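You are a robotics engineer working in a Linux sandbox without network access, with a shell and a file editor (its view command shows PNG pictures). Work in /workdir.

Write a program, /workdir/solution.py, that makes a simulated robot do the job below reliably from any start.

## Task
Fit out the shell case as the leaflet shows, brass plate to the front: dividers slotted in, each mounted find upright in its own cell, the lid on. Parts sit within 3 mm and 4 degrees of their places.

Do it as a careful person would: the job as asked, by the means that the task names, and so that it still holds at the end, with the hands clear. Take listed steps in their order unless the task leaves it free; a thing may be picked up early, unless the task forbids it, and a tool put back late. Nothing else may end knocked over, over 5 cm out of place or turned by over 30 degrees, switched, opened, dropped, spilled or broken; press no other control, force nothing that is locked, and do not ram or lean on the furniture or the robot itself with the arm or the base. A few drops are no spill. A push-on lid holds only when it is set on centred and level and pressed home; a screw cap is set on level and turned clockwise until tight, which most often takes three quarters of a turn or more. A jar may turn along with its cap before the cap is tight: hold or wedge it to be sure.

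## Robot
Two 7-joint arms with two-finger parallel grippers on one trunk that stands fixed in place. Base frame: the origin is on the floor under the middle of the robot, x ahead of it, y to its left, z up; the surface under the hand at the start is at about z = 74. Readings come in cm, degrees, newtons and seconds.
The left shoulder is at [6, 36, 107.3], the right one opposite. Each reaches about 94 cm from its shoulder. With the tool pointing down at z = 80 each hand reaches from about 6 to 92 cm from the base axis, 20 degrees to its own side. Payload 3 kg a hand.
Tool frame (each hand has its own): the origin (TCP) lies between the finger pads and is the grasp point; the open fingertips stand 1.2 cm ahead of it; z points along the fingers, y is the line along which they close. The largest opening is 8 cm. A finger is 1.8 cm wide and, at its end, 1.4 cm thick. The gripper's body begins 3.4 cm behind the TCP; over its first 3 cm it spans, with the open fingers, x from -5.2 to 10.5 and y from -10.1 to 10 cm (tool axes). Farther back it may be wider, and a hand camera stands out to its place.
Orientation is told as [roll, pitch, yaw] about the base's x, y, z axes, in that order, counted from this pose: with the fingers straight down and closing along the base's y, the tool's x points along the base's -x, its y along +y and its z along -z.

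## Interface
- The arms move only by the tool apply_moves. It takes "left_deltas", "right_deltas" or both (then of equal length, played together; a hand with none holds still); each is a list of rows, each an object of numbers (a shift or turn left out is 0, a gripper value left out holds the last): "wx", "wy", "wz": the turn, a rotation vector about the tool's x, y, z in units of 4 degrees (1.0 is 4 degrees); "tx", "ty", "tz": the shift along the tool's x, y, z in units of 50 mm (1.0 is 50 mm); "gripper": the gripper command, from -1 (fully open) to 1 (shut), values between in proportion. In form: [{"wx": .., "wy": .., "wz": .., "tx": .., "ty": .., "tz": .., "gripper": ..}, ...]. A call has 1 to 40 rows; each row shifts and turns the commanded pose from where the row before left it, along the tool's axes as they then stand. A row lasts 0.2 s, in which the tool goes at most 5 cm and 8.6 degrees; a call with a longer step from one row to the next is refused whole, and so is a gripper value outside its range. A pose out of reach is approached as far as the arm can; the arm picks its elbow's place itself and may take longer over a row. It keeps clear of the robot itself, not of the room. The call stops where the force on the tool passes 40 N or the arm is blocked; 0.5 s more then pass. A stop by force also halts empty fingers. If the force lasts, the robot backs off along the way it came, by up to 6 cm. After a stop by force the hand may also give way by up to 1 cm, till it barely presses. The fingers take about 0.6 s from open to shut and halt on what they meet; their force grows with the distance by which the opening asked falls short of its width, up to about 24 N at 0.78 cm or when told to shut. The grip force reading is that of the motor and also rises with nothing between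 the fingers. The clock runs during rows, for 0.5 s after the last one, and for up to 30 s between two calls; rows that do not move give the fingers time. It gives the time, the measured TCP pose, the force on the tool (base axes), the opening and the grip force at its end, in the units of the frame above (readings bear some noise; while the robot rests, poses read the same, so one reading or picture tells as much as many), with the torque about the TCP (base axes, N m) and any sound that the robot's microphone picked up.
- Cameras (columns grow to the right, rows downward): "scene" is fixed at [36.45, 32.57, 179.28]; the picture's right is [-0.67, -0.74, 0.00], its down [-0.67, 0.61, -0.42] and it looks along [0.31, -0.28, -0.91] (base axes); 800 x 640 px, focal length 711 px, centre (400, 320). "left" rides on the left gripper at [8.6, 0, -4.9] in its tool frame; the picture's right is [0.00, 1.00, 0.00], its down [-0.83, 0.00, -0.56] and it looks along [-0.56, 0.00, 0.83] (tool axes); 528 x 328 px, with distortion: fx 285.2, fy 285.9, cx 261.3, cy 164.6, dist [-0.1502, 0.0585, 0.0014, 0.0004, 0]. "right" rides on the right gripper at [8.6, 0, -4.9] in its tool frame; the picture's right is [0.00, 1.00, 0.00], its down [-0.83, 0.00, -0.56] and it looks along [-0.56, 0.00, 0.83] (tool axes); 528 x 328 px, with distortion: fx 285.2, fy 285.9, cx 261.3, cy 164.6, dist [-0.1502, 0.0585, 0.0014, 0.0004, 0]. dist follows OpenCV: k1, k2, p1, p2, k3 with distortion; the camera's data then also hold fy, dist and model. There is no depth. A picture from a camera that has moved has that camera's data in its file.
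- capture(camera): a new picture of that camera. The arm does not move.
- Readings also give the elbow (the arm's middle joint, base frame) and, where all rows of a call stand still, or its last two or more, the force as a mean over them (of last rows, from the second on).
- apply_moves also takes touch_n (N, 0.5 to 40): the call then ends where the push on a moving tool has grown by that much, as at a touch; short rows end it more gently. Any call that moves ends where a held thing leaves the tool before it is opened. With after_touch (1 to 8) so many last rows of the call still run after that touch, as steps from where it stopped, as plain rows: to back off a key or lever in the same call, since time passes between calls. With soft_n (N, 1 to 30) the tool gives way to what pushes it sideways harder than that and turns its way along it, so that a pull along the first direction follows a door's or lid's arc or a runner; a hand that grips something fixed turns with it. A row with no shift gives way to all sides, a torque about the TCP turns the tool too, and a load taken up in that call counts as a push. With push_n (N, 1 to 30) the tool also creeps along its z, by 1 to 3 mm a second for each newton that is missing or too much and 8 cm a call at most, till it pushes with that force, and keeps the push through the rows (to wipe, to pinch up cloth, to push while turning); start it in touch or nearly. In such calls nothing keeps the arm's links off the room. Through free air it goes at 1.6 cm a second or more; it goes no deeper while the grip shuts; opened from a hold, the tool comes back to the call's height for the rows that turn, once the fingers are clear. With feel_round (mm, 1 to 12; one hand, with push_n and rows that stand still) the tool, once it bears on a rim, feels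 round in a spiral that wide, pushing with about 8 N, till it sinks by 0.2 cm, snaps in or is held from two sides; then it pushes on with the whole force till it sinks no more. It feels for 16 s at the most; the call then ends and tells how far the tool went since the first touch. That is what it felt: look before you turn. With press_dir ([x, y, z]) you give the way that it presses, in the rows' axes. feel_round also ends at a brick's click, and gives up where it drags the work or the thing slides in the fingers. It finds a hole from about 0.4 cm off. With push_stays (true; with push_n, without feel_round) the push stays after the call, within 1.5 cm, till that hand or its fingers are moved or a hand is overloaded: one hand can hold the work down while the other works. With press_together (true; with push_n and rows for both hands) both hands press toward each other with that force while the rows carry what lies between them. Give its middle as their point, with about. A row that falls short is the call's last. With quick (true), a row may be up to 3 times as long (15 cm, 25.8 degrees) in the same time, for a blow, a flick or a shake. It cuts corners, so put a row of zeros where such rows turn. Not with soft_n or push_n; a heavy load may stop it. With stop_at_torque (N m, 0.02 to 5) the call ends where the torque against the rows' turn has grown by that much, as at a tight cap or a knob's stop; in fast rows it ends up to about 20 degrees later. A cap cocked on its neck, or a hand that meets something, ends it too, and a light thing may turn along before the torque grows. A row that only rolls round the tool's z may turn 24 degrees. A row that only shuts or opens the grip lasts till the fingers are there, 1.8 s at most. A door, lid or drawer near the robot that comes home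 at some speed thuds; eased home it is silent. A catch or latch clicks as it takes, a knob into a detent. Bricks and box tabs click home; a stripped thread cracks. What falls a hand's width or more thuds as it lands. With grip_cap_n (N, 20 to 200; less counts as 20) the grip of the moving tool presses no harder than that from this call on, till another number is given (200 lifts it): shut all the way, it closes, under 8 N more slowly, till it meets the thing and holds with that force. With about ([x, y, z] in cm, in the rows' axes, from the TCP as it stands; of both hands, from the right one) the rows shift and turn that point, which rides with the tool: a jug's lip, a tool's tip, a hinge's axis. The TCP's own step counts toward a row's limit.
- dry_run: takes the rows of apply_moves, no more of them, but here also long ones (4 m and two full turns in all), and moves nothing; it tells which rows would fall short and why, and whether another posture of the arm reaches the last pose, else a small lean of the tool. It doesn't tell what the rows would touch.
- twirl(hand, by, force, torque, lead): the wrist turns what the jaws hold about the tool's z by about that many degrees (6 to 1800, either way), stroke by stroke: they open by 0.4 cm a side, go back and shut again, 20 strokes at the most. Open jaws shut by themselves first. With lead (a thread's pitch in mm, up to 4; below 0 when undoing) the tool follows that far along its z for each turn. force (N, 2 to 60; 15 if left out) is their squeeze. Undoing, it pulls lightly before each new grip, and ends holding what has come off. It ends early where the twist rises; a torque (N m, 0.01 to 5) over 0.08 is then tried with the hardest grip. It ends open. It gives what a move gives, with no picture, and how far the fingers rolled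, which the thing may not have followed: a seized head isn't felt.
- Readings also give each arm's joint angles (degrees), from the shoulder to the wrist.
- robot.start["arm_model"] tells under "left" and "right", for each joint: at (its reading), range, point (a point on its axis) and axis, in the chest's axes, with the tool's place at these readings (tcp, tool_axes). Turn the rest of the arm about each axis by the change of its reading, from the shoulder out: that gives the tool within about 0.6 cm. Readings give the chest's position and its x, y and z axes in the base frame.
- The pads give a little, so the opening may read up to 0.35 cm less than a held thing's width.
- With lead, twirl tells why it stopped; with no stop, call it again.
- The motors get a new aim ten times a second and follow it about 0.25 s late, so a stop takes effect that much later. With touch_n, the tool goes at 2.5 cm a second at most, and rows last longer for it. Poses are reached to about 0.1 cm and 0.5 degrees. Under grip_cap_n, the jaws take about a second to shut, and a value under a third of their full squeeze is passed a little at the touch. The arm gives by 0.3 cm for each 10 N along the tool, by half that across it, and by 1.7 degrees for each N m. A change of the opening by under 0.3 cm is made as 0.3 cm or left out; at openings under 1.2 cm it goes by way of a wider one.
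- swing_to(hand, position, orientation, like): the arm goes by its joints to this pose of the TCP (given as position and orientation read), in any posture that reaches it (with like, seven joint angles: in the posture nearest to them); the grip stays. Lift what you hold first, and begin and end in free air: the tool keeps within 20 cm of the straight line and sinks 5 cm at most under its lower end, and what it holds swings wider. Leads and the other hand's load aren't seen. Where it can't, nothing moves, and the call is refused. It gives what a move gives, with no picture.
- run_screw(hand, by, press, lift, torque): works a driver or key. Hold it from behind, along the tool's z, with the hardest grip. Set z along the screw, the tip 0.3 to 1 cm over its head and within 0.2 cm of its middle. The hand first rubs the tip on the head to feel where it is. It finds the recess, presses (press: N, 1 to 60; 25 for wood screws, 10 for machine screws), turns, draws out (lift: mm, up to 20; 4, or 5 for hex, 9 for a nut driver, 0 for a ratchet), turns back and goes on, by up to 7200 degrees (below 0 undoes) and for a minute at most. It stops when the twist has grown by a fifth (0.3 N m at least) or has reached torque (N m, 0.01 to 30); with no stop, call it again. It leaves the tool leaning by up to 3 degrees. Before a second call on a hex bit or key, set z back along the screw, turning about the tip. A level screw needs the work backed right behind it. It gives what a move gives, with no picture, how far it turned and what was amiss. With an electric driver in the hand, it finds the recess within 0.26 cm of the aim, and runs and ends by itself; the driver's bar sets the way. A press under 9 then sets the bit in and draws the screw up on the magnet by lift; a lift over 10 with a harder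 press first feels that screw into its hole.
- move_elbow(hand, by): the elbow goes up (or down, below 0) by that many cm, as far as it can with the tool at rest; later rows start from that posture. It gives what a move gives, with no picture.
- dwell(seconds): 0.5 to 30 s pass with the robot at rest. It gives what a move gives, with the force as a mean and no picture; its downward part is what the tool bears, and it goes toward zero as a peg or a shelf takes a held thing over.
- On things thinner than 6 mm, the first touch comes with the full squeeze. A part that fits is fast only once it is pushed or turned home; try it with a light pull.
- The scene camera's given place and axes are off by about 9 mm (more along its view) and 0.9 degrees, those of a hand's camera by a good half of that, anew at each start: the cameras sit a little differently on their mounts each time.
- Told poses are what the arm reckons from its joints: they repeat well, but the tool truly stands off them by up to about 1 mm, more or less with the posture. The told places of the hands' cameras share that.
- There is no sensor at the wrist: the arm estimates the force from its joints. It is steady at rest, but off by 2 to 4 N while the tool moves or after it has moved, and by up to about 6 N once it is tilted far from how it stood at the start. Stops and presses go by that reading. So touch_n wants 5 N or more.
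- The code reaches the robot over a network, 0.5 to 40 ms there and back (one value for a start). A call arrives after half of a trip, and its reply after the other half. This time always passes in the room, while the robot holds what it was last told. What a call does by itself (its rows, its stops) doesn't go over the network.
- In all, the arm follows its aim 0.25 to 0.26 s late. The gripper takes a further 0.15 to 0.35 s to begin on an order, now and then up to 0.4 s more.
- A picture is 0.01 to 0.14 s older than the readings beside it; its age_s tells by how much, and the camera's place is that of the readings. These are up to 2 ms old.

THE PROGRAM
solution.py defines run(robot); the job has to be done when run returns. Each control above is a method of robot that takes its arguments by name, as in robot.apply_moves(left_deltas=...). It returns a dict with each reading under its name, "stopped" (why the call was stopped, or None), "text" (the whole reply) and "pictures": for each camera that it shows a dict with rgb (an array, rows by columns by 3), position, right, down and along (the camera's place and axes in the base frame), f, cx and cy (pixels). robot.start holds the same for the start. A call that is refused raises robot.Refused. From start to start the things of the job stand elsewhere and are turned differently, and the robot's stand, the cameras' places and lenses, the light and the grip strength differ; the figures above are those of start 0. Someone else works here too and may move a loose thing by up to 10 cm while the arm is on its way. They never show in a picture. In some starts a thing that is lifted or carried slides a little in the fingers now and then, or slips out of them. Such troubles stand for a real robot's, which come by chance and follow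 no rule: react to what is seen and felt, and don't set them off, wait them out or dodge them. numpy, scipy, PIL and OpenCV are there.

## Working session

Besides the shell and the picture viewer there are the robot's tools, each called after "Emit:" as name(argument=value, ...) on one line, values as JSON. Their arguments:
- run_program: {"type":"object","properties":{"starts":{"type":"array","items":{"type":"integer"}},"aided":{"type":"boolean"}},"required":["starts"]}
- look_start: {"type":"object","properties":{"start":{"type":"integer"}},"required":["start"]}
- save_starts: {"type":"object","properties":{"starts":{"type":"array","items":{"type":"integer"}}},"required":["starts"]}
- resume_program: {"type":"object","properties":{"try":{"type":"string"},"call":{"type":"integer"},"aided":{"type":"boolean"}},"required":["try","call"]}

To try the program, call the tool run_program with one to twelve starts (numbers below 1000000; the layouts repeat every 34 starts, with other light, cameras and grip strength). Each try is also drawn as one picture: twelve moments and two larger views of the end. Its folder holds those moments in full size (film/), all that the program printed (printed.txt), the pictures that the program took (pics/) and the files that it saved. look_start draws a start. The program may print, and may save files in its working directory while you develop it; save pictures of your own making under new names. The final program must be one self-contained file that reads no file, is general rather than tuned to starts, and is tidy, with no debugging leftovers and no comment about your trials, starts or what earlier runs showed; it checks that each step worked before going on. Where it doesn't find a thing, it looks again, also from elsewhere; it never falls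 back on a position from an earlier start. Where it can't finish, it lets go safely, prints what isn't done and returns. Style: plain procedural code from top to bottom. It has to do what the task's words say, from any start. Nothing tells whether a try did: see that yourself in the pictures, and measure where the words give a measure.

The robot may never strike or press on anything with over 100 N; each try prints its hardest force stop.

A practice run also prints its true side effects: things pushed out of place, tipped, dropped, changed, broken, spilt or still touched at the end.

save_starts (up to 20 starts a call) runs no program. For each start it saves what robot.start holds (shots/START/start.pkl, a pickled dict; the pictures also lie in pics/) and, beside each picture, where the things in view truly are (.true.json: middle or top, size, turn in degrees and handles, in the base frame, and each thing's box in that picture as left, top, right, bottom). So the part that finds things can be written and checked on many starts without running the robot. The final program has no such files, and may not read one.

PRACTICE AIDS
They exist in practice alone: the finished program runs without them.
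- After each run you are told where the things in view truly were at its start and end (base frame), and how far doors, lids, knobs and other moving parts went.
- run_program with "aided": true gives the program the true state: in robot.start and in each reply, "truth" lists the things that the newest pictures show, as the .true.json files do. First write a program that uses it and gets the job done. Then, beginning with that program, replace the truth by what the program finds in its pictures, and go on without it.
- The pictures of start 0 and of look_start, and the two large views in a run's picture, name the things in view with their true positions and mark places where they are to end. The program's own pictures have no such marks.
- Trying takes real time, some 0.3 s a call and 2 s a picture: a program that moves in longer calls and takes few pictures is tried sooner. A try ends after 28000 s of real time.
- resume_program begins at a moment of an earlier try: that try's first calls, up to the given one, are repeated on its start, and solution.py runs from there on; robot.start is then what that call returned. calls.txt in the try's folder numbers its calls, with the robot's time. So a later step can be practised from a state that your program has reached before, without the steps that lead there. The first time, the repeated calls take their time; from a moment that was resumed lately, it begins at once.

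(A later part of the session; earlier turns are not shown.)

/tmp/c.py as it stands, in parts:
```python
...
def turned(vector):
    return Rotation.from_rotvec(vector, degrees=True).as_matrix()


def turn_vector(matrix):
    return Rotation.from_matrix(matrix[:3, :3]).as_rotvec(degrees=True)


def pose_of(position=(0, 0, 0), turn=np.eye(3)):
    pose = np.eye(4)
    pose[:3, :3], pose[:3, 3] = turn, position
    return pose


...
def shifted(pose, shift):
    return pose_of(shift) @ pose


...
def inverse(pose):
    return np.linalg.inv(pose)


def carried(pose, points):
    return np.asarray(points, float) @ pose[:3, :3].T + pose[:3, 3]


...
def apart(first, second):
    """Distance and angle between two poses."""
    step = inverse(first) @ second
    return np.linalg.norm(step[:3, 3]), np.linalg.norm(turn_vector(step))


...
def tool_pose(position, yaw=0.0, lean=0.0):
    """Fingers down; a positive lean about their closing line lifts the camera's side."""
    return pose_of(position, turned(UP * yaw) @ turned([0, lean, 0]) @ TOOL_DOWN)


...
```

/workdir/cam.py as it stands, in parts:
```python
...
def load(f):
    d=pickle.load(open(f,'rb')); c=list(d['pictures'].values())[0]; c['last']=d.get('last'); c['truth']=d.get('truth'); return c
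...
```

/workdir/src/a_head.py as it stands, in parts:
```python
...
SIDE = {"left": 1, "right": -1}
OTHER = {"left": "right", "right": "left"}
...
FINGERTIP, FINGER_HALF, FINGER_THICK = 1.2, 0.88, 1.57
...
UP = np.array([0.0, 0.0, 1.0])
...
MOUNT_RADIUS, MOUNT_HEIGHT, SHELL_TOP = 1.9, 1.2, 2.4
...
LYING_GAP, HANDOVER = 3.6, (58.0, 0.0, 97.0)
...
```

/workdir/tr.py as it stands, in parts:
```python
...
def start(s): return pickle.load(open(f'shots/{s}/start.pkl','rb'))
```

```bash
cd /workdir && cat src/g_looks.py src/j_lid.py
```

```text
# ---------------------------------------------------------------- looking for things

def look_from(hand, pose):
    """A view from a pose, with empty fingers opened out of its way."""
    travel(hand, pose)
    if world["holding"] != hand and reading(hand, "finger_gap") < MAX_GAP - 0.3:
        set_gap(hand, MAX_GAP)
    return look(hand)


def look_from_afar(hand, point, distance, yaw=0.0, lean=12.0):
    """A view of a point, from as far over it as the arm reaches."""
    return look_from(hand, within_reach(hand, looking_at(point, distance, yaw, lean), 1.5))


def look_from_above(hand, point):
    """A close view straight down on a point."""
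    poses = [tool_pose((*point[:2], TABLE + 15), yaw, 22) @ pose_of(-CAMERA_PLACE) for yaw in range(-180, 180, 15)]
    yaw = tool_angles(hand, world["aim"][hand])[1]
    return look_from(hand, min(poses, key=lambda pose: abs(tool_angles(hand, pose)[1] - yaw)
                               + 1000 * max(0, 2 - spare_reach(hand, pose))))


def table_places(point):
    """Places from which all of the work area is seen, the nearest to a point first."""
    return sorted((np.array([x, y, TABLE]) for x in (60, 80) for y in (-48, -24, -1, 24, 48)),
                  key=lambda place: np.linalg.norm(place - point))


def seek(what, hand, point, spot, distance=34.0):
    """Looks at a point, then round it, then all over the table, till spot(view) finds something."""
    near = [(hand, point + offset) for offset in ((0, 0, 0), (-6, 7, 0), (4, -7, 0))]
    for camera, place in near + [(nearer_hand(place), place) for place in table_places(point)]:
        found = spot(look_from_afar(camera, place, distance))
        if found is not None:
            return found
    raise Trouble(f"{what} is nowhere to be seen")


def case_in(view, otherwise=None):
    """The case's pose, if the view shows it well."""
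    outline = shut_case_outline if world["shut"] else case_outline
    view["screens"] = seated_dividers()
    fits = [fit_outline([view], world["case"], outline, ON_TABLE, (20, 12, 6, 3, 2))]
    if fits[0][1] < 0.7:
        fits += [fit_outline([view], rough, outline, ON_TABLE, (20, 12, 6, 3, 2))
                 for what, rough in spot_frames(view).items() if what == "case" or world["shut"]]
    pose, share, doubt = max(fits, key=lambda fit: fit[1])
    return pose if share > 0.5 and doubt.max() < 0.15 else otherwise


def see_case(hand):
    world["case"] = seek("the case", hand, world["case"][:3, 3] + (-1, 0, 2), case_in, 28)


def check_case(view, outline=case_outline, least=0.5):
    """Brings the case's pose up to date from a close view; tells whether it is about where it was."""
    view["screens"] = view.get("screens", []) + seated_dividers()
    fits = [fit_outline([view], world["case"], outline, (0, 0, 0.2, 0.1, 0.1, 0), (*wide, 10, 5, 3, 2)) for wide in ((), (22,))]
    pose, share, _ = max(fits, key=lambda fit: fit[1] - apart(fit[0], world["case"])[0] / 4)
    print("   check_case", view["n"], ps(inverse(world["case"]) @ pose), round(share, 2))
    if share < least or apart(pose, world["case"])[0] > (1.0 if share > 0.85 else 0.4):
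        return False
    world["case"] = pose
    return True


def lid_resting(pose):
    """How the lid lies at this place, on whatever of the case and the boards is under it."""
    local = plane_points(np.eye(4), CASE_HALF, 0.5).reshape(-1, 3)
    points = carried(pose, local)
    supports = [(world["case"], CASE_HALF, CASE_HEIGHT - LID_LIP / 2)] + [(board, BOARD_HALF, BOARD_THICK) for board in world["boards"].values()]
    heights = np.max([(beyond_edge(support, half, points) < 0) * top for support, half, top in supports], 0)
    *slope, height = linprog((0, 0, 1), -(local + UP), -heights, bounds=(None, None)).x
    return nudged(at_height(pose, TABLE + height), (*np.degrees(np.arctan((slope[1], -slope[0]))), 0, 0, 0, 0))


def lid_in(view, otherwise=None):
    """The lid's pose, if the view shows it well."""
    rough = spot_frames(view).get("lid")
    if rough is None:
        return otherwise
    fits = []
    for turn, height in product((0, 90), (BOARD_THICK, CASE_HEIGHT / 2, CASE_HEIGHT)):
        guess = spot_knob(view, rough @ flat_pose(UP * height, turn), 4)[0]
        if height > BOARD_THICK:
            guess = spot_knob(view, lid_resting(guess), 4)[0]
        free = 0.1 * tilt_of(guess)
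        guess = fit_outline([view], guess, lid_outline, (free, free, 3, 0.3, 0.3, free / 5), (20, 12, 6))[0]
        fits.append(fit_outline([view], guess, lid_outline, (0.7 + free, 0.7 + free, 1, 0.3, 0.3, 0.3), (6, 3, 2)))
    pose, share, doubt = max(fits, key=lambda fit: fit[1] - apart(spot_knob(view, fit[0], 3)[0], fit[0])[0] / 3)
    return pose if share > 0.55 and doubt[3:].max() < 0.15 else otherwise


def slot_pose(slot):
    _, place, yaw = slot
    return world["case"] @ flat_pose((*place, CASE_FLOOR), yaw)


def divider_box(kind, pose):
    return (nudged(pose, (0, 0, 0, 0, 0, DIVIDER_HEIGHT / 2)),
            np.array([DIVIDER_THICK, DIVIDER_LENGTH[kind], DIVIDER_HEIGHT]) / 2)


def seated_dividers():
    return [divider_box(slot[0], slot_pose(slot)) for slot in world["slotted"]]


def balance(hand, colours, true_tints):
    """Sets the gains of a hand's camera so that the median of these colours comes out true."""
    gains = world["gains"][hand] * true_tints / np.median(colours.reshape(-1, 3), 0)
    world["gains"][hand] = np.float32(gains / gains.mean())


def sight_fingers(views):
    """Finds how far a hand's fingers stand off where its arm reckons them, from views that show them open."""
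    hand = views[0]["camera"]
    own = [dict(view, told=inverse(view["tool"]) @ view["told"], open=np.ones_like(open_pixels(view))) for view in views]
    offset, share, _ = fit_outline(own, np.eye(4), finger_outline, (0, 0, 0, 0.5, 0.5, 0.5), (14, 6, 3, 2))
    print("   fingers", hand, round(share, 2), offset[:3, 3])
    if share > 0.7 and np.linalg.norm(offset[:3, 3]) < 0.5:
        world["offset"][hand] = offset
        world["aim"][hand] = world["aim"][hand] @ offset
        world["mount"][hand][3:] -= offset[:3, 3] @ own[0]["told"][:3, :3]


def even_out_mount(views, case):
    """Makes the camera's place on its hand agree best with where each view sees the case; gives the case's pose."""
    def moved(values):
        return case @ flat_pose((*values[6:8], 0), values[8])

    def misses(values):
        steps = [inverse(nudged(view["told"], values[:6])) @ moved(values) @ eye for view, eye in zip(views, eyes)]
        return np.concatenate([np.r_[0.4 * turn_vector(step), step[:3, 3]] for step in steps])

    hand = views[0]["camera"]
    eyes = [inverse(fit_outline([view], case, empty_case_outline, np.full(6, 2), (6, 3, 2, 1.5))[0]) @ view["pose"] for view in views]
    values = least_squares(misses, np.r_[world["mount"][hand], 0, 0, 0]).x
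    world["mount"][hand] = values[:6]
    return moved(values)


def calibrate(hand):
    """Finds how the hand's camera truly sits and how it tints colours, from views of the empty case."""
    turn = -SIDE[hand] * 90
    balance(hand, look_from_afar(hand, world["case"][:3, 3], 34)["image"], WOOD)
    for _ in range(3):
        rough = seek("the case", hand, world["case"][:3, 3], lambda view: spot_frames(view).get("case"))
        views = [look_from_afar(hand, rough[:3, 3] + (x, y, 2), distance, yaw, lean) for x, y, distance, yaw, lean in
                 ((-3, 0, 25, 0, 12), (1, 0, 21, 0, -18), (-5, 0, 16, turn / 3, 0),
                  (0, -turn / 30, 25, turn, 10), (0, 0, 21, turn * 1.4, -15))]
        spread = (0.6, 0.6, 0.6, 0.5, 0.5, 0.5)
        case = fit_outline(views[:1], rough, case_outline, ON_TABLE, (30, 20, 12, 6))[0]
        case = fit_outline(views, case, case_outline, ON_TABLE, (14, 8, 4), spread)[0]
        world["case"], share, _ = fit_outline(views, case, empty_case_outline, ON_TABLE, (2, 1.5), spread)
        print("calibrate", hand, round(share, 2), world["mount"][hand], ps(world["case"]))
        if share > 0.75:
            world["case"] = even_out_mount(views, world["case"]); print("   evened", world["mount"][hand], ps(world["case"]))
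            sight_fingers(views)
            colours, seen = top_view(views[0], plane_points(shifted(world["case"], UP * CASE_FLOOR), (6, 7), 0.3))
            balance(hand, colours[seen], FELT)
            return world["case"]
        world["mount"][hand] = np.zeros(6)
    raise Trouble("the case cannot be made out")


def match_arms(cases):
    """Makes both arms reckon alike, from where each of them has seen the case."""
    if np.less(apart(*cases.values()), (0.8, 1.2)).all():
        world["case"] = flat_pose(np.mean([case[:3, 3] for case in cases.values()], 0),
                                  np.mean([yaw_of(case) for case in cases.values()]))
        for hand, case in cases.items():
            world["skew"][hand] = world["case"] @ inverse(case)
            world["aim"][hand] = world["skew"][hand] @ world["aim"][hand]


def beside_case(hand):
    """The middle of the stretch of table on the hand's side of the case."""
    return world["case"][:3, 3] + (0, SIDE[hand] * (CASE_HALF[1] + BOARD_HALF[1] + 4), 0)


def note_finds(view):
    """Notes the loose finds that a view shows, and gives them."""
    seen = {name: pose for name, pose in spot_finds(view).items() if name not in world["placed"]}
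    world["finds"].update(seen)
    return seen


def survey(hand):
    """Notes the board on the hand's side of the case, and the loose finds that show round it."""
    def board_in(view):
        note_finds(view)
        world["lid"] = lid_in(view, world["lid"])
        known = [world["boards"][hand]] if hand in world["boards"] else []
        guesses = [nudged(pose, (0, 0, 0, -back, 0, 0)) for pose in known for back in range(4)]
        for kind in DIVIDER_LENGTH:
            pair = spot_dividers(view, kind, hand)
            if len(pair) == 2 and world["stock"].setdefault(kind, hand) == hand and not world["taken"][kind]:
                guesses = [at_height(nudged(pair[0], (0, 0, 0, -HOLDERS_AHEAD[0], 0, 0)), TABLE)]
        fits = [fit_outline([view], guess, board_outline, (0, 0, 0.3, 0.3, 0.3, 0), (8, 4, 2)) for guess in guesses]
        pose, share, _ = max(fits, key=lambda fit: fit[1], default=(None, 0, None))
        if fits: print("   board", view["n"], ps(guesses[0]), ps(pose), [float(round(fit[1], 2)) for fit in fits])
        return pose if share > 0.3 else None

    middle = world["boards"][hand][:3, 3] if hand in world["boards"] else beside_case(hand)
    world["boards"][hand] = seek(f"the {hand} board", hand, middle + (-4, 0, 0), board_in, 40)


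def hand_points(gap):
    """Points on the outside of the fingers, the gripper's body and its camera, in tool axes."""
    finger = [(x, side * (gap / 2 + y), z) for side in (-1, 1) for x in np.linspace(-0.9, 0.9, 5)
              for y, z in ((0, 1.2), (0.45, 1.2), (0.95, 1.2), (1.4, 1.2), (1.4, -0.6), (1.95, -1.5), (2.5, -2.4))]
    body = [(x, y, -3.4) for x in (-2, 2) for y in range(-10, 11, 2)]
    return np.array(finger + body + [(x, y, -4.6) for x in (-5.2, 7.2, 9, 11) for y in (-2.2, 0, 2.2)])


def frame_boxes(pose, width, height):
    """The four bars of a frame of the case's size, as boxes."""
    return [(pose @ pose_of(outward * (CASE_HALF[k] - width / 2) + UP * height / 2),
             np.abs(outward) * width / 2 + along * CASE_HALF[1 - k] + UP * height / 2) for k, outward, along in walls()]


def holder_rows(kind):
    return [world["boards"][world["stock"][kind]] @ pose_of((ahead, 0, BOARD_THICK)) for ahead in HOLDERS_AHEAD]


def standing_dividers(but):
    """Boxes round the dividers in the case and in their holders, but for the next one of the kind named."""
    return seated_dividers() + [divider_box(kind, row) for kind in world["stock"]
                                for row in holder_rows(kind)[world["taken"][kind] + (kind == but):]]


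def obstacles(but=None):
    """Boxes round what stands on the table, but for the finds and the next divider of the kind named."""
    boxes = frame_boxes(world["case"], CASE_HALF[0] - CASE_INSIDE[0], CASE_HEIGHT) + standing_dividers(but)
    boxes += [(world["case"], (*CASE_HALF, CASE_FLOOR)), (world["lid"], (*CASE_HALF, LID_TOP)), (world["lid"], (0.9, 0.9, KNOB_TOP))]
    return boxes + [(row @ pose_of((0, side * HOLDERS_ASIDE, HOLDER_HALF[2])), HOLDER_HALF)
                    for kind in world["stock"] for row in holder_rows(kind) for side in (-1, 1)]


def grey_things():
    """Boxes round what has a divider's grey and a known place."""
    return standing_dividers(None) + [(cell_pose(name) @ pose_of((LABEL_AHEAD, 0, 0)), (*LABEL_HALF, 0)) for name in FINDS]


def room_round(tool, gap, but=None):
    """How far the open hand at this pose stays from the table's things, but for the one it takes."""
    points = carried(tool, hand_points(gap))
    bodies = [(np.linalg.norm((points - pose[:3, 3])[:, :2], axis=1) - 2.05, TABLE + 3.4)
              for name, pose in world["finds"].items() if name != but]
    bodies += [(beyond_edge(pose, half[:2], points), pose[2, 3] + half[2]) for pose, half in obstacles(but)]
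    over_boards = min(np.maximum(beyond_edge(board, BOARD_HALF, points), points[:, 2] - TABLE - BOARD_THICK).min()
                      for board in world["boards"].values())
    if over_boards < 0.1 or points[:, 2].min() < TABLE + 0.1:
        return -1.0
    return min(np.maximum(level, points[:, 2] - top).min() for level, top in bodies)


# ---------------------------------------------------------------- sliding things

def shove(hand, face, shift, gap=7.0, force=25.0):
    """Slides a thing along the x or y axis of a pose on its face, where the fingertips bear; tells how far."""
    way = face[:3, :3] @ unit(np.array(shift, float))
    back = 0.8 + (FINGER_HALF if shift[0] else gap / 2 + FINGER_THICK)
    for lean in np.arange(0, -25, -1.0):
        start = shifted(face @ tool_pose((0, 0, 0), 0, lean) @ pose_of((0, 0, -FINGERTIP)), -back * way)
        end = shifted(start, (np.linalg.norm(shift) + 0.8) * way)
        if min(spare_reach(hand, pose) for pose in (start, end)) > 0.7:
            break
    set_gap(hand, gap)
    gone = 0.0
    if travel(hand, at_height(start, CLEAR - 2)) and move(hand, shifted(start, UP), step=0.5, touch_n=TOUCH):
        if not creep(hand, start, step=0.5):
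            move(hand, shifted(world["aim"][hand], 0.1 * UP))
    if apart(tool_now(hand), start)[0] < 0.5:
        move(hand, shifted(world["aim"][hand], (end - start)[:3, 3]), step=SLIDE_STEP * force / 25, touch_n=force)
        st(hand, "shoved")
        gone = max((tool_now(hand) - start)[:3, 3] @ way - 0.8, 0)
        move(hand, shifted(world["aim"][hand], -0.8 * way), step=0.4)
    rise(hand, CLEAR)
    return gone


def slide_case(distance):
    """Slides the case by its front wall: away from the robot, or toward it below 0."""
    hand = nearer_hand(world["case"][:3, 3])
    wall = CASE_HALF[0] if distance > 0 else CASE_INSIDE[0]
    for _ in range(3):
        see_case(hand)
        before = world["case"]
        face = nudged(before, (0, 0, 0, -wall, 0, CASE_HEIGHT - 1.5 - (distance > 0)))
        world["case"] = nudged(before, (0, 0, 0, np.sign(distance) * shove(hand, face, (distance, 0, 0)), 0, 0))
        see_case(hand)
        gone = (world["case"] - before)[0, 3]
        world["drawn"]["case"] -= gone
        print("case slid", ps(world["case"]), world["drawn"])
        if abs(distance) - abs(gone) < 0.5:
            return
        distance -= gone


def slide_board(hand, distance):
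    """Pulls a board nearer by its foremost divider, or pushes it back by its front edge."""
    survey(hand)
    before = world["boards"][hand]
    if distance < 0:
        row = next(holder_rows(kind)[world["taken"][kind]] for kind in world["stock"] if world["stock"][kind] == hand)
        gone = -shove(hand, row @ pose_of((DIVIDER_THICK / 2, 0, 1.3)), (distance, 0, 0), 5.0)
    else:
        gone = shove(hand, before @ pose_of((-BOARD_HALF[0], 0, 0.35)), (distance, 0, 0))
    world["boards"][hand] = nudged(before, (0, 0, 0, gone, 0, 0))
    survey(hand)
    world["drawn"][hand] += before[0, 3] - world["boards"][hand][0, 3]
    print("board slid", hand, ps(before), ps(world["boards"][hand]), world["drawn"])


# ---------------------------------------------------------------- the lid

def lid_seat(turn=0):
    return world["case"] @ flat_pose((0, 0, CASE_HEIGHT - LID_LIP), turn)


def ways_onto_case(pose):
    """Hands, grips and turns that take the lid to the case, the best first; the camera looks down from a corner."""
    ways = []
    for hand, yaw, turn in product(SIDE, (48, -48, 132, -132), (0, 180)):
        hold = tool_pose(UP * KNOB_GRIP, yaw, KNOB_LEAN)
        pick, place = pose @ hold, lid_seat(turn) @ hold
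        spare = min(spare_reach(hand, pick), spare_reach(hand, place))
        if spare > 0.7:
            yaws = [tool_angles(hand, each)[1] for each in (pick, place)]
            ways.append((abs(yaws[0] - yaws[1]) + abs(yaws[1]) / 5 - 30 * min(spare, 4), hand, hold, turn))
    return sorted(ways, key=lambda way: way[0])


def take_lid(hand, pose, hold):
    """Grips the lid's knob and lifts it; tells whether it is in the hand."""
    set_gap(hand, 4)
    travel(hand, pose @ pose_of(UP * 4.5) @ hold)
    view = look(hand)
    seen, share, _ = fit_outline([view], pose, lid_outline, (0.1, 0.1, 0.5, 0.3, 0.3, 0.05), (12, 6, 3, 2))
    print("   hover", view["n"], ps(inverse(pose) @ seen), round(share, 2), _); pt("glazed")
    if share < 0.5 or apart(seen, pose)[0] > 0.7:
        return False
    if move(hand, seen @ pose_of(UP * 2.5) @ hold, seen @ hold, step=0.5, touch_n=TOUCH):
        settle(hand, seen @ hold)
        gap = grasp(hand); st(hand, "gripped")
        if 1.4 < gap < 2.1:
            rise(hand, LID_CARRY, step=0.5)
            return True
        set_gap(hand, 4)
    rise(hand, CLEAR)
    return False


def lid_in_hand(view, hold):
    """The pose of the held lid, which may have slid down in the fingers."""
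    expected = view["tool"] @ inverse(hold)
    fits = [fit_outline([view], shifted(expected, -slid * UP), lid_outline, (1, 1, 2, 0.3, 0.3, 0.3), widths)
            for slid, widths in product((0, -0.5, 0.5, 1), ((6, 3, 2), (24, 12, 6, 3, 2)))]
    held, share, _ = max(fits, key=lambda fit: fit[1] - apart(fit[0], expected)[0] / 5)
    print("   held", view["n"], ps(hold @ inverse(view["tool"]) @ held), round(share, 2), _); pt("glazed")
    return held if share > 0.5 else expected


def line_up_lid(hand, turn, hold):
    """Holds the lid just over the case and measures both through its glass.

    Gives the tool's pose on the lid, or None if the case is not where it was.
    """
    travel(hand, at_height(lid_seat(turn) @ hold, LID_CARRY), LID_CARRY, step=2)
    hold = inverse(lid_in_hand(look(hand), hold)) @ tool_now(hand)
    move(hand, shifted(lid_seat(turn), UP * (LID_LIP + 0.7)) @ hold, step=0.4, touch_n=TOUCH)
    view = look(hand)
    held = lid_in_hand(view, hold)
    view["screens"] = frame_boxes(held, LID_FRAME, LID_TOP)
    return inverse(held) @ view["tool"] if check_case(view, grid_outline) else None


def lower_lid(hand, turn, hold):
    """Presses the held lid down into the case, circling where it catches on the rim; tells whether it went home."""
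    seat = lid_seat(turn) @ hold
    above = shifted(seat, UP * (LID_LIP + 0.2))
    move(hand, above, step=0.3, touch_n=TOUCH)
    settle(hand, above, 0.035)
    for radius, most in ((0, 0.22), (0.1, 0.3), (0.2, 0.36)):
        if radius:
            pressing = at_height(seat, tool_now(hand)[2, 3] - 0.15)
            move(hand, *[shifted(pressing, radius * turned(UP * 30 * k)[:, 0]) for k in range(13)], pressing, touch_n=JAM)
        ok = creep(hand, shifted(seat, -0.3 * UP), 0.2)
        st(hand, "lid down %s %s" % (radius, ps(inverse(lid_seat(turn)) @ tool_now(hand) @ inverse(hold))))
        if (tool_now(hand) - seat)[2, 3] < most:
            return True
    return False


def seat_lid(hand, turn, hold):
    """Puts the held lid on; if the case has moved, the lid goes back and the case is sought anew."""
    for _ in range(3):
        hold = line_up_lid(hand, turn, hold)
        if hold is None:
            put_back(hand)
            see_case(hand)
            return
        if lower_lid(hand, turn, hold):
            break
    set_gap(hand, 4)
    rise(hand, CLEAR + 2)
    world["lid"] = lid_seat()


def put_lid_on():
    for attempt in range(8):
        world["lid"] = seek("the lid", nearer_hand(world["lid"][:3, 3]), world["lid"][:3, 3], lid_in, 28)
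        off = inverse(lid_seat()) @ world["lid"]; print("lid at", ps(off))
        if np.all(np.abs(off[:3, 3]) < (0.5, 0.5, 0.2)) and tilt_of(off) < 0.7 and abs(wrapped(yaw_of(off), 180)) < 2:
            world["shut"] = True
            return
        ways = ways_onto_case(world["lid"])
        if not ways:
            raise Trouble("the lid is out of reach")
        _, hand, hold, turn = ways[attempt // 2 % len(ways)]
        try:
            if take_lid(hand, world["lid"], hold):
                seat_lid(hand, turn, hold)
        except Slipped:
            world["lid"] = at_height(tool_now(hand) @ inverse(hold), TABLE)
    raise Trouble("the lid is not on")
```

```bash
cd /workdir && python3 - <<'E'
import pickle, glob, numpy as np
np.set_printoptions(precision=2, suppress=True, linewidth=160)
p=sorted(glob.glob('shots/*/start.pkl'))[0]
s=pickle.load(open(p,'rb'))
m=s['arm_model']
print(m.keys())
for h in ('left','right'):
    print(h, {k:v for k,v in m[h].items() if k!='joints'} if isinstance(m[h],dict) else type(m[h]))
    for j in m[h].get('joints',[]): print('  ',j)
E
grep -n "blocked" -r runs/061_start13[56]/printed.txt | cut -c1-400 | head; grep -h "blocked" runs/061_start140/printed.txt | cut -c1-400| head -3; tail -5 runs/061_start140/calls.txt
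```

```text
dict_keys(['left', 'right'])
left {'at': [10.47, -11.73, 6.46, 134.44, 1.56, 57.23, 15.95], 'range': [[-164.0, 164.0], [-99.0, 99.0], [-164.0, 164.0], [6.0, 174.0], [-164.0, 164.0], [-33.0, 179.0], [-209.0, 119.0]], 'point': [[6.0, 36.0, 0.0], [6.0, 36.0, 0.0], [-0.32, 37.17, 30.94], [7.41, 34.8, 32.61], [42.68, 24.48, 18.75], [42.68, 24.48, 18.75], [51.14, 22.06, 8.05]], 'axis': [[0.0, 0.0, -1.0], [0.1818, 0.9833, 0.0], [0.1999, -0.0369, -0.9791], [0.289, 0.9571, 0.0229], [-0.8084, 0.2312, 0.5414], [0.2749, 0.9615, -0.0001], [0.0002, 0.0, 1.0]], 'slides': [False, False, False, False, False, False, False], 'tcp': [51.14, 22.06, -1.95], 'tool_axes': [[-1.0, 0.0001, 0.0002], [0.0001, 1.0, 0.0], [-0.0002, 0.0, -1.0]]}
right {'at': [5.12, -11.06, 4.93, 137.19, 1.15, 53.85, 9.28], 'range': [[-164.0, 164.0], [-99.0, 99.0], [-164.0, 164.0], [6.0, 174.0], [-164.0, 164.0], [-33.0, 179.0], [-209.0, 119.0]], 'point': [[6.0, -36.0, 0.0], [6.0, -36.0, 0.0], [-0.04, -36.54, 31.01], [7.93, -35.12, 32.59], [43.31, -29.17, 16.59], [43.31, -29.17, 16.59], [51.99, -27.76, 5.89]], 'axis': [[0.0, 0.0, 1.0], [-0.0893, 0.996, 0.0], [-0.191, -0.0171, 0.9814], [-0.1729, 0.9848, -0.0165], [0.7968, 0.13, -0.5901], [-0.1612, 0.9869, -0.0003], [-0.0002, -0.0003, -1.0]], 'slides': [False, False, False, False, False, False, False], 'tcp': [51.99, -27.76, -4.11], 'tool_axes': [[-1.0, 0.0, 0.0002], [0.0, 1.0, -0.0003], [-0.0002, -0.0003, -1.0]]}
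runs/061_start135/printed.txt:212:EVENT call 486 t=870 right [55.33 -17.81 97.01 | y -17.51 t 85.69 -27.20] gap 5.77 stopped in row 4 (right hand): the arm was blocked; the commanded pose is now the measured one []
runs/061_start135/printed.txt:253:EVENT call 642 t=1183 right [64.55 -21.94 83.80 | y -163.80 t 16.61 -56.72] gap 3.63 stopped in row 2 (right hand): the arm was blocked; the commanded pose is now the measured one []
runs/061_start135/printed.txt:256:EVENT call 646 t=1188 right [64.54 -21.89 84.06 | y -163.85 t 16.49 -56.75] gap 3.92 stopped in row 2 (right hand): the arm was blocked; the commanded pose is now the measured one []
EVENT call 1116 t=2120 right [52.59 -20.79 97.86 | y 58.86 t 49.71 -30.26] gap 7.48 stopped in row 14 (right hand): the arm was blocked; the commanded pose is now the measured one []
EVENT call 1117 t=2121 right [52.63 -19.52 97.84 | y 58.81 t 49.89 -30.35] gap 7.48 stopped in row 2 (right hand): the arm was blocked; the commanded pose is now the measured one []
EVENT call 1118 t=2123 right [53.55 -15.75 97.85 | y 63.52 t 56.72 -27.44] gap 7.48 stopped in row 3 (right hand): the arm was blocked; the commanded pose is now the measured one []
1392 2629.6 s capture
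1393 2632.9 s apply_moves
1394 2632.9 s capture
1395 2640.7 s apply_moves
1396 2642.7 s swing_to
```

```bash
cd /workdir && cat src/d_vision.py; cat clean.py; cat sm.py
```

```text
# ---------------------------------------------------------------- cameras

def tints(colours):
    """Shares of red, green and blue."""
    return (colours + 4) / (colours.sum(-1, keepdims=True) + 12)


def warmth(colours):
    return tints(colours) @ np.float32([1, 0, -1])


def view_of(picture, camera, tool=None, gap=MAX_GAP):
    axes = np.array([picture["right"], picture["down"], picture["along"]], float).T
    told = world["skew"][camera] @ pose_of(picture["position"], Rotation.from_matrix(axes).as_matrix())
    if tool is not None:
        told[:3, 3] = carried(tool, CAMERA_PLACE)
    return {"camera": camera, "told": told, "pose": nudged(told, world["mount"][camera]),
            "image": picture["rgb"].astype(np.float32) * world["gains"][camera],
            "focal": np.array([picture["f"], picture.get("fy", picture["f"])], float),
            "centre": np.array([picture["cx"], picture["cy"]], float),
            "dist": np.array(picture.get("dist", np.zeros(5)), float), "tool": tool, "gap": gap}


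def look(camera):
    picture = world["robot"].capture(camera=camera)["pictures"][camera]
    if camera == "scene":
        return view_of(picture, camera)
    return view_of(picture, camera, tool_now(camera), reading(camera, "finger_gap"))


def project(view, points, camera_pose=None):
    """Pixels of points; those behind or far beside the camera land outside the picture."""
    local = carried(inverse(view["pose"] if camera_pose is None else camera_pose), points)
    depth = np.maximum(local[..., 2], 0.01)
    x, y = np.clip(local[..., 0] / depth, -1.5, 1.5), np.clip(local[..., 1] / depth, -1.5, 1.5)
    k1, k2, p1, p2, k3 = view["dist"]
    r2 = x * x + y * y
    radial = 1 + r2 * (k1 + r2 * (k2 + r2 * k3))
    bent = np.stack([x * radial + 2 * p1 * x * y + p2 * (r2 + 2 * x * x),
                     y * radial + p1 * (r2 + 2 * y * y) + 2 * p2 * x * y], -1)
    return bent * view["focal"] + view["centre"]


def sample(image, pixels):
    """The image's values at an array of pixels, rows by columns by 2."""
    if not pixels.size:
        return np.zeros(pixels.shape[:2] + image.shape[2:], np.float32)
    return cv2.remap(image, pixels.astype(np.float32), None, cv2.INTER_LINEAR, borderMode=cv2.BORDER_REPLICATE)


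def open_pixels(view):
    """Mask of the pixels that the hand's own fingers do not cover."""
    if "open" not in view:
        mask = np.ones(view["image"].shape[:2], np.uint8)
        if view["tool"] is not None:
            for side in (-1, 1):
                for low, high in (((-0.1, 1.55, 1.35), (-0.1, 1.55, -0.7)), ((-0.1, 1.55, -0.6), (0.6, 2.8, -3.0))):
                    corners = [(x, side * (view["gap"] / 2 + y), z)
                               for x in (-1.1, 1.1) for inner, outer, z in (low, high) for y in (inner, outer)]
                    pixels = project(view, carried(view["tool"], corners))
                    cv2.fillConvexPoly(mask, cv2.convexHull(pixels.astype(np.int32)), 0)
        mask[:3], mask[-3:], mask[:, :3], mask[:, -3:] = 0, 0, 0, 0
        view["open"] = cv2.erode(mask, np.ones((5, 5), np.uint8)).astype(np.float32)
    return view["open"]


def in_sight(view, pixels):
    return sample(open_pixels(view), pixels.reshape(-1, 1, 2) if pixels.ndim == 2 else pixels).reshape(pixels.shape[:-1]) > 0.9


def plane_points(pose, half, grain):
    """A grid on the pose's xy plane: rows follow its y, columns its x."""
    xs, ys = (np.arange(-round(h / grain), round(h / grain) + 1) * grain for h in half)
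    x, y = np.meshgrid(xs, ys)
    return carried(pose, np.stack([x, y, 0 * x], -1))


def top_view(view, points):
    """The colours at a grid of points, and which of them are in sight."""
    pixels = project(view, points)
    return sample(view["image"], pixels), in_sight(view, pixels)


def looking_at(target, distance, yaw=0.0, lean=0.0):
    """The tool pose whose camera has the target in the middle of its picture."""
    pose = tool_pose(target, yaw, lean)
    return pose @ pose_of(-CAMERA_PLACE - distance * CAMERA_AXIS)


# ---------------------------------------------------------------- fitting outlines

def edge(points, along, outward, colour):
    """Outline samples: point, direction, outward direction, and the colour that rises outward."""
    points = np.atleast_2d(points)
    return np.hstack([points] + [np.broadcast_to(v, (len(points), np.shape(v)[-1])) for v in (along, outward, colour)])


def straight_edge(middle, along, half, outward, colour, spacing=0.4):
    steps = np.linspace(-half, half, max(2, int(2 * half / spacing) + 1))
    return edge(np.asarray(middle, float) + np.outer(steps, along), along, outward, colour)


def hidden(points, eye, boxes):
    """Which points lie behind one of the boxes, each a pose of its middle and half sizes."""
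    behind = np.zeros(len(points), bool)
    for pose, half in boxes:
        start, end = carried(inverse(pose), eye), carried(inverse(pose), points)
        with np.errstate(divide="ignore", invalid="ignore"):
            low, high = ((side * (np.array(half) - 0.03) - start) / (end - start) for side in (-1, 1))
        enter, leave = np.minimum(low, high).max(1), np.maximum(low, high).min(1)
        behind |= (enter < leave) & (enter < 1) & (leave > 0)
    return behind


def find_edges(view, pose, outline, width):
    """Seeks each outline sample in the picture, across its edge and within width pixels."""
    edges = outline(carried(inverse(pose), view["pose"][:3, 3]))
    edges = edges[~hidden(carried(pose, edges[:, :3]), view["pose"][:3, 3], view.get("screens", []))]
    points = edges[:, :3]
    pixels, ahead, outside = (project(view, carried(pose, points + 0.02 * v)) for v in (0, edges[:, 3:6], edges[:, 6:9]))
    along = unit(ahead - pixels)
    normals = along[:, ::-1] * (-1, 1)
    normals *= np.where(((outside - pixels) * normals).sum(1) < 0, -1, 1)[:, None]
    keep = in_sight(view, pixels)
    edges, pixels, along, normals = edges[keep], pixels[keep], along[keep], normals[keep]
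    if not keep.any():
        return {"points": points[:0], "pixels": pixels, "normals": normals, "found": keep[:0]}
    steps = np.arange(-width - 2, width + 2.01, 0.25)
    line = pixels[:, None] + steps[:, None] * normals[:, None]
    colours = sum(sample(view["image"], line + k * along[:, None]) for k in (-1.5, -0.5, 0.5, 1.5)) / 4
    slopes = 4 * ndimage.gaussian_filter1d(np.dstack([colours, 400 * warmth(colours)]), 3, axis=1, order=1)
    weights = edges[:, None, 9:]
    rise = np.where(weights.any(-1), (slopes * weights).sum(-1), 0.6 * np.linalg.norm(slopes, axis=-1)) * in_sight(view, line)
    peak = (rise[:, 8:-8] >= rise[:, 7:-9]) & (rise[:, 8:-8] > rise[:, 9:-7])
    best = (rise[:, 8:-8] * peak * (1 - 0.5 * (steps[8:-8] / width) ** 2)).argmax(1) + 8
    rows = np.arange(len(best))
    before, top, after = (rise[rows, best + k] for k in (-1, 0, 1))
    offset = steps[best] + 0.125 * np.clip((before - after) / np.minimum(before - 2 * top + after, -1e-6), -2, 2)
    return {"points": edges[:, :3], "pixels": pixels + offset[:, None] * normals, "normals": normals,
            "found": (top > 2.5) & peak[rows, best - 8]}


def fit_outline(views, pose, outline, spread, widths=(12, 6, 3, 2), mount_spread=None, slack=0.0):
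    """Moves a part's pose till its outline lies on the pictures' edges.

    spread tells how far each of the six freedoms may be off. With mount_spread the camera's
    place on its hand is fitted too. Gives the pose, the share of the outline in sight that was
    matched, and how uncertain each freedom remains.
    """
    camera = views[0]["camera"]
    spread = np.r_[spread, np.zeros(6) if mount_spread is None else mount_spread]
    free = np.flatnonzero(spread)
    values = np.zeros(12)

    def misses(values):
        moved = nudged(pose, values[:6])
        return np.concatenate([
            ((project(view, carried(moved, seen["points"]), nudged(view["told"], mount + values[6:]))
              - seen["pixels"]) * seen["normals"]).sum(1) for view, seen in zip(views, sought)])

    mount = world["mount"][camera]
    for width in widths:
        for view in views:
            view["pose"] = nudged(view["told"], mount + values[6:])
        sought = [find_edges(view, nudged(pose, values[:6]), outline, width) for view in views]
        found = np.concatenate([seen["found"] for seen in sought])
        if found.sum() < 8:
            return pose, 0.0, spread[:6]
        miss = misses(values)
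        slopes = np.stack([(misses(values + 0.01 * np.eye(12)[k]) - miss) / 0.01 for k in free], 1)
        change = np.zeros(len(free))
        for scale in np.geomspace(width, max(0.5, width / 6), 8):
            weight = found / (1 + ((miss + slopes @ change) / scale) ** 2) ** 2
            normal = slopes.T @ (weight[:, None] * slopes) + np.diag(spread[free] ** -2)
            change = -np.linalg.solve(normal, slopes.T @ (weight * miss) + values[free] / spread[free] ** 2)
        values[free] += change
    world["mount"][camera] = mount + values[6:]
    doubt = np.zeros(12)
    doubt[free] = np.sqrt(np.diag(np.linalg.inv(normal)))
    return nudged(pose, values[:6]), np.mean(found & (np.abs(misses(values)) < max(1.2, slack))), doubt[:6]
"""Builds the clean solution.py from src/ without the development statements."""
import ast, glob, re, sys
s = "".join(open(f).read() for f in sorted(glob.glob('/workdir/src/[a-z]_*.py')))
def rep(a, b):
    global s
    assert s.count(a) == 1, (a, s.count(a))
    s = s.replace(a, b)
s = s.replace("ok = creep(", "creep(").replace("except robot.Refused as refusal:", "except robot.Refused:")
s = re.sub(r'\n *view\.setdefault\("dbg".*', '', s)
def debug(n):
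    if isinstance(n, ast.If): return not n.orelse and all(debug(b) for b in n.body)
    if not (isinstance(n, ast.Expr) and isinstance(n.value, ast.Call) and isinstance(n.value.func, ast.Name)): return False
    f = n.value.func.id
    if f == "print": return not isinstance(n.value.args[0], ast.JoinedStr)
    return f in ("st", "pt", "mark", "dbg_slip", "look")
lines = s.split("\n"); cuts = []
def walk(n):
    for c in ast.iter_child_nodes(n):
        if isinstance(c, ast.stmt) and debug(c): cuts.append(c)
        else: walk(c)
walk(ast.parse(s))
for c in sorted(cuts, key=lambda c: (-c.lineno, -c.col_offset)):
    assert c.lineno == c.end_lineno, lines[c.lineno - 1]
    l = lines[c.lineno - 1]
    l = l[:c.col_offset].rstrip().rstrip(";") + l[c.end_col_offset:]
    lines[c.lineno - 1] = l if l.strip(" ;") else None
s = "\n".join(l for l in lines if l is not None)
s = re.sub(r'\n{4,}', '\n\n\n', s)
s = re.sub(r'\n+# -----', '\n\n\n# -----', s).rstrip() + "\n"
rep('''    pose = find_in_cell(view, name)
    return pose
''', '''    return find_in_cell(view, name)
''')
rep("merit, hand, pose, hold, turn = ways[", "_, hand, pose, hold, turn = ways[")
rep("merit, hand, start, hold = ways_into_cell", "_, hand, start, hold = ways_into_cell")
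tree = ast.parse(s)
used = {n.id for n in ast.walk(tree) if isinstance(n, ast.Name) and isinstance(n.ctx, ast.Load)}
top = [n.name for n in tree.body if isinstance(n, (ast.FunctionDef, ast.ClassDef))]
top += [t.id for n in tree.body if isinstance(n, ast.Assign) for t in ast.walk(n.targets[0]) if isinstance(t, ast.Name)]
top += [(a.asname or a.name) for n in tree.body if isinstance(n, (ast.Import, ast.ImportFrom)) for a in n.names]
print("unused:", [t for t in top if t not in used and t != "run"], "twice:", {t for t in top if top.count(t) > 1})
for f in ast.walk(tree):
    if isinstance(f, ast.FunctionDef):
        st = {n.id for n in ast.walk(f) if isinstance(n, ast.Name) and isinstance(n.ctx, ast.Store)} | {a.arg for a in f.args.args}
        ld = {n.id for n in ast.walk(f) if isinstance(n, ast.Name) and isinstance(n.ctx, ast.Load)}
        if st - ld - {"_"}: print("unused local", f.name, st - ld - {"_"})
import builtins
stored = {n.id for n in ast.walk(tree) if isinstance(n, ast.Name) and isinstance(n.ctx, ast.Store)} | {n.arg for n in ast.walk(tree) if isinstance(n, ast.arg)}
stored |= {n.name for n in ast.walk(tree) if isinstance(n, (ast.FunctionDef, ast.ExceptHandler))}
print("undefined:", used - stored - set(top) - set(dir(builtins)))
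print([l.strip()[:60] for l in s.split("\n") if "print(" in l or re.search(r'\S; \S', l.split('"""')[0].split("#")[0]) or '"n"' in l])
print(len(s.split("\n")), "lines; long:", sum(len(l) > 130 for l in s.split("\n")))
open(sys.argv[1] if len(sys.argv) > 1 else '/workdir/solution.py', 'w').write(s)
import sys,glob,re
for d in sorted(glob.glob('runs/%03d_*'%int(sys.argv[1]))):
    L=[l.rstrip() for l in open(d+'/printed.txt') if l.strip()]
    print('==',d)
    out=[]
    for l in L:
        if l.startswith('divider'): out.append('\n div')
        elif 'biased' in l: out.append(l.strip()[7:])
        elif 'step D' in l: out.append('D'+l.split()[4])
        elif l.startswith('RESULT'): out.append('OK')
        elif 'on wall' in l: out.append('w')
        elif l.startswith('place') or l.startswith('relay'): out.append('\n '+' '.join(l.split()[:3]))
        elif 'DROP' in l: out.append('DROP')
        elif l.startswith('RES '): out.append('t' if 'twist' in l else 'p')
        elif l.startswith('   CELL') and 'brief' not in sys.argv and (not out or out[-1] in('DROP',) or out[-1].startswith('\n')): out.append(re.search(r'\[(\S+ \S+) \S+ \| y (\S+)',l).expand(r'(\1 \2)'))
        elif 'lid down' in l: out.append('L'+l.split()[2])
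        elif l.startswith(('EVENT','Stopped','The ','Trace')) or 'EVENT' in l: out.append('\n  '+l[:150]+'\n')
        elif l.startswith('MARK') and l.split()[1] in('placed','checked'): out.append('\n '+l.split()[1])
    print(' '.join(out))
```

```bash
cd /workdir && cat dv.py sd.py t63.py ed.py; cat > t65.py <<'E'
import pickle, glob, numpy as np
from dv import *
from scipy.optimize import least_squares
s=pickle.load(open(sorted(glob.glob('shots/*/start.pkl'))[0],'rb'))
M=s['arm_model']
def fk(h,q):
    m=M[h]; T=np.eye(4); el=None
    for k in range(7):
        R=turned(np.array(m['axis'][k])*(q[k]-m['at'][k])); p=np.array(m['point'][k])
        if k==3: el=carried(T,p)
        T=T@pose_of(p-R@p,R)
    tool=T@pose_of(m['tcp'],np.array(m['tool_axes']).T)
    return shifted(tool,(0,0,107.3)), el+(0,0,107.3)
def ik(h,goal,like):
    lo,hi=np.array(M[h]['range']).T; best=None
    rng=np.random.default_rng(0)
    for t in range(12):
        q0=np.clip(like+rng.normal(0,50*(t>0),7),lo+1,hi-1)
        def f(q):
            e=inverse(goal)@fk(h,q)[0]
            return np.r_[e[:3,3]*30,turn_vector(e)*10,(q-like)*0.1]
        r=least_squares(f,q0,bounds=(lo,hi))
        if best is None or r.cost<best.cost: best=r
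    return best.x, fk(h,best.x)[1], apart(fk(h,best.x)[0],goal)
if __name__=="__main__":
  for giver in SIDE:
    taker=OTHER[giver]
    meeting = pose_of(HANDOVER, turned((90 * SIDE[giver], 0, 0)) @ turned(UP * 180))
    for slant in (140,180,220):
        grip = tool_pose(UP * MOUNT_HEIGHT / 2, 0, slant) @ pose_of(UP * (0.35 - FINGERTIP))
        g=meeting@grip
        print(giver,'gives',slant,g[:3,2],g[:3,0],*ik(giver,g,np.array(M[giver]['at'])))
    for sg in (-1,1):
      for lean in (0,25):
        t=meeting@tool_pose(UP*1.45,sg*90*SIDE[giver],lean)
        print(taker,'takes',sg,lean,t[:3,2],t[:3,0],*ik(taker,t,np.array(M[taker]['at'])))
E
python3 t65.py
```

```text
import pickle,glob,sys,cv2,numpy as np
def ps(T):
    t, y = tilt_and_yaw(T)
    return "[%.2f %.2f %.2f | y %.2f t %.2f %.2f]" % (*T[:3, 3], y, t[0], t[1])
def lib():
    g={"ps":ps}
    for f in sorted(glob.glob('/workdir/src/[a-z]_*.py')): exec(compile(open(f).read(),f,'exec'),g)
    return g
globals().update({k:v for k,v in lib().items() if not k.startswith('__')})
np.set_printoptions(precision=2, suppress=True, linewidth=160)
def rundir(r): return glob.glob('/workdir/runs/%03d_*'%r)[0] if isinstance(r,int) else r
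def getv(r,n):
    d=pickle.load(open('%s/v%03d.pkl'%(rundir(r),n),'rb'))
    world.clear(); world.update(offset={c:np.eye(4) for c in ("left","right")},skew={c:np.eye(4) for c in ("left","right","scene")}); world.update(d["world"])
    v=view_of(d['picture'],d['camera'],d['tool'],d['gap']); v['time']=d['time']; return v
def bgr(v): return np.clip(v['image'],0,255).astype(np.uint8)[:,:,::-1].copy()
def ps(T):
    t, y = tilt_and_yaw(T)
    return "[%.2f %.2f %.2f | y %.2f t %.2f %.2f]" % (*T[:3, 3], y, t[0], t[1])
def overlay(v,items,scale=2):
    im=cv2.resize(bgr(v),None,fx=scale,fy=scale,interpolation=cv2.INTER_CUBIC)
    for pose,outline in items:
        s=find_edges(v,pose,outline,2)
        if not len(s['found']): continue
        u=project(v,carried(pose,s['points'])); m=np.abs(((u-s['pixels'])*s['normals']).sum(1))
        for p,ok in zip(u,s['found']&(m<1.2)):
            cv2.circle(im,tuple(np.round(((p+.5)*scale-.5)*8).astype(int).tolist()),10,(0,255,0) if ok else (0,0,255),-1,cv2.LINE_AA,3)
    return im
def tile(ims,cols,out='/workdir/v/a.png',labels=None):
    h=max(i.shape[0] for i in ims); w=max(i.shape[1] for i in ims)
    ims=[cv2.copyMakeBorder(i,0,h-i.shape[0],0,w-i.shape[1],0) for i in ims]
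    for i,l in zip(ims,labels or []): cv2.putText(i,str(l),(4,16),0,0.55,(0,255,255),2)
    while len(ims)%cols: ims.append(np.zeros_like(ims[0]))
    cv2.imwrite(out,np.vstack([np.hstack(ims[i:i+cols]) for i in range(0,len(ims),cols)]))
if __name__=='__main__':
    r=sys.argv[1]; r=int(r) if r.isdigit() else r; sc=float(sys.argv[2]); ns=[int(a) for a in sys.argv[4:]]
    tile([cv2.resize(bgr(getv(r,n)),None,fx=sc,fy=sc,interpolation=cv2.INTER_CUBIC if sc>1 else cv2.INTER_AREA) for n in ns],int(sys.argv[3]),labels=ns)
"""stray cases of a run"""
from dv import *
import re
def cases(pat='060'):
    out=[]
    for r in sorted(glob.glob('/workdir/runs/%s_*'%pat)):
        for l in open(r+'/printed.txt'):
            m=re.match(r'STRAY (.*) (\d+) lean \S+ \[(.*?)\] \(\[(.*?)\], (\d+)\)',l)
            if m: out.append((r,m[1],int(m[2]),np.array(m[3].split(),float),np.array(m[4].split(','),float),int(m[5])))
    return out
def crop(v,c,half=4.5,size=130,im=None):
    p=project(v,c); k=int(pixels_for(v,pose_of(c),half))
    im=bgr(v) if im is None else im
    M=np.float32([[size/2/k,0,size/2-p[0]*size/2/k],[0,size/2/k,size/2-p[1]*size/2/k]])
    return cv2.warpAffine(im,M,(size,size),flags=cv2.INTER_CUBIC)
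if __name__=='__main__':
    ims=[];lab=[]
    for i,(r,name,n,pt_,c,t) in enumerate(cases()):
        ims.append(np.hstack([crop(getv(r,n+k),c) for k in range(3)]+[np.zeros((130,6,3),np.uint8)])); lab.append('%d t%d'%(i,t))
    tile(ims,4,labels=lab)
from sd import *
import time,io,contextlib
H={'scallop':1.0,'glass':0.8,'dollar':0.9,'cockle':1.1,'starfish':1.0,'whelk':1.3}
for i,(r,name,n,pt_,c,t) in enumerate(cases(sys.argv[1] if len(sys.argv)>1 else '060')):
    views=[getv(r,n+k) for k in range(3)]; t0=time.time()
    others=[np.array(T['centre'])-UP*0.4*np.cos(np.radians(T['tilt'])) for T in world['truth'] if T['name'][8:] in FINDS and T['name'][8:]!=name]
    others+=[p[:3,3]+UP*0.6 for k,p in world['finds'].items() if k!=name]
    for v in views: v['screens']=obstacles()
    with contextlib.redirect_stdout(io.StringIO()): spot_stray_find(views,name,pt_,others)
    B=sorted(world['fits'],key=lambda b:-b[0]); dt=time.time()-t0
    if not B: print(i,name,'none'); continue
    b=B[0]; o=[x for x in B if apart(x[1],b[1])[0]>2]; f=[x for x in B if x[1][:3,2]@b[1][:3,2]<0.7 and apart(x[1],b[1])[0]<2]
    print('%2d %-18s t%3d | %.2f t%3.0f'%(i,name,t,b[0],tilt_of(b[1])),carried(b[1],UP*(H[name.split()[-1]]-0.6))-c,'| next',*['%.2f t%.0f;'%(x[0],tilt_of(x[1])) for x in o[:1]+f[:1]],'%.1fs'%dt)
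def sub(f,a,b,n=1):
    s=open('/workdir/src/'+f).read(); assert a in s,(f,a); open('/workdir/src/'+f,'w').write(s.replace(a,b,n))
def func(f,name,new):
    """replace a top-level function"""
    import re
    s=open('/workdir/src/'+f).read()
    m=re.search(r'^def %s\(.*?(?=^\n\n\S|\Z)'%name,s,re.S|re.M); assert m,(f,name)
    open('/workdir/src/'+f,'w').write(s[:m.start()]+new.strip('\n')+'\n'+s[m.end():])
left gives 140 [ 0.64 -0.77  0.  ] [-0.77 -0.64  0.  ] [ 21.8   16.49   7.91 134.69 156.55  62.27 -80.99] [ 21.19  28.71 135.28] (np.float64(0.0034038660994890877), np.float64(0.0321012772857643))
left gives 180 [ 0. -1.  0.] [-1. -0.  0.] [ -0.56  28.13  19.83 119.48  99.54  73.1  -58.98] [ 27.77  33.42 131.51] (np.float64(0.0016951190771034852), np.float64(0.017789518554997198))
left gives 220 [-0.64 -0.77  0.  ] [-0.77  0.64 -0.  ] [-11.38  54.04  36.34  85.84  50.84  92.59 -37.46] [ 35.87  37.03 120.48] (np.float64(0.0020344839005639356), np.float64(0.012377014440629006))
right takes -1 0 [ 0.  1. -0.] [ 0. -0. -1.] [  -1.81   27.66   19.67  120.24   98.56   74.02 -148.94] [ 27.63 -33.91 131.68] (np.float64(0.0026844278576513996), np.float64(0.02666706018326712))
right takes -1 25 [ 0.    0.91 -0.42] [ 0.   -0.42 -0.91] [-50.41  74.5   78.47 127.15 -21.37  16.09 -68.66] [ 31.92 -54.66 114.15] (np.float64(0.0015160851215091557), np.float64(0.019393871706107117))
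right takes 1 0 [ 0.  1. -0.] [0. 0. 1.] [ -5.79  28.41  24.03 120.21  97.33  72.28  30.82] [ 27.89 -34.84 131.51] (np.float64(0.0009336646248417281), np.float64(0.00949151044920232))
right takes 1 25 [0.   0.91 0.42] [ 0.   -0.42  0.91] [-17.5   45.74  34.66 115.34  97.29  87.99  20.94] [ 33.51 -39.76 124.5 ] (np.float64(0.0009285953070502813), np.float64(0.009489351183706671))
right gives 140 [0.64 0.77 0.  ] [-0.77  0.64  0.  ] [ 19.32  16.63  10.36 134.64 156.35  62.02 -81.53] [ 21.38 -29.04 135.26] (np.float64(0.0034028851126439003), np.float64(0.031655719180627095))
right gives 180 [0. 1. 0.] [-1.  0. -0.] [ -2.97  28.59  22.48 119.44  98.77  72.06 -59.12] [ 27.95 -33.99 131.4 ] (np.float64(0.0016248764195973043), np.float64(0.017218413155721913))
right gives 220 [-0.64  0.77  0.  ] [-0.77 -0.64 -0.  ] [-12.12  54.48  37.42  85.92  50.07  92.1  -37.14] [ 35.92 -37.3  120.33] (np.float64(0.002216218244298403), np.float64(0.012711392668293579))
left takes -1 0 [ 0. -1. -0.] [ 0.  0. -1.] [   0.68   27.26   16.95  120.29   99.32   75.05 -148.81] [ 27.46  33.34 131.78] (np.float64(0.0027663543784594647), np.float64(0.027195378230192545))
left takes -1 25 [ 0.   -0.91 -0.42] [ 0.    0.42 -0.91] [-50.55  75.3   78.5  126.99 -23.41  16.38 -67.2 ] [ 31.94  54.78 113.73] (np.float64(0.0016706037008227188), np.float64(0.020160669032567517))
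left takes 1 0 [ 0. -1. -0.] [ 0. -0.  1.] [ -3.46  27.94  21.48 120.23  98.07  73.3   30.94] [ 27.74  34.29 131.62] (np.float64(0.0009267905379528725), np.float64(0.00985740302730602))
left takes 1 25 [ 0.   -0.91  0.42] [0.   0.42 0.91] [-15.22  44.65  32.1  115.38  98.64  89.65  21.13] [ 33.38  38.9  124.87] (np.float64(0.0008764493427186175), np.float64(0.009807779455174125))
```

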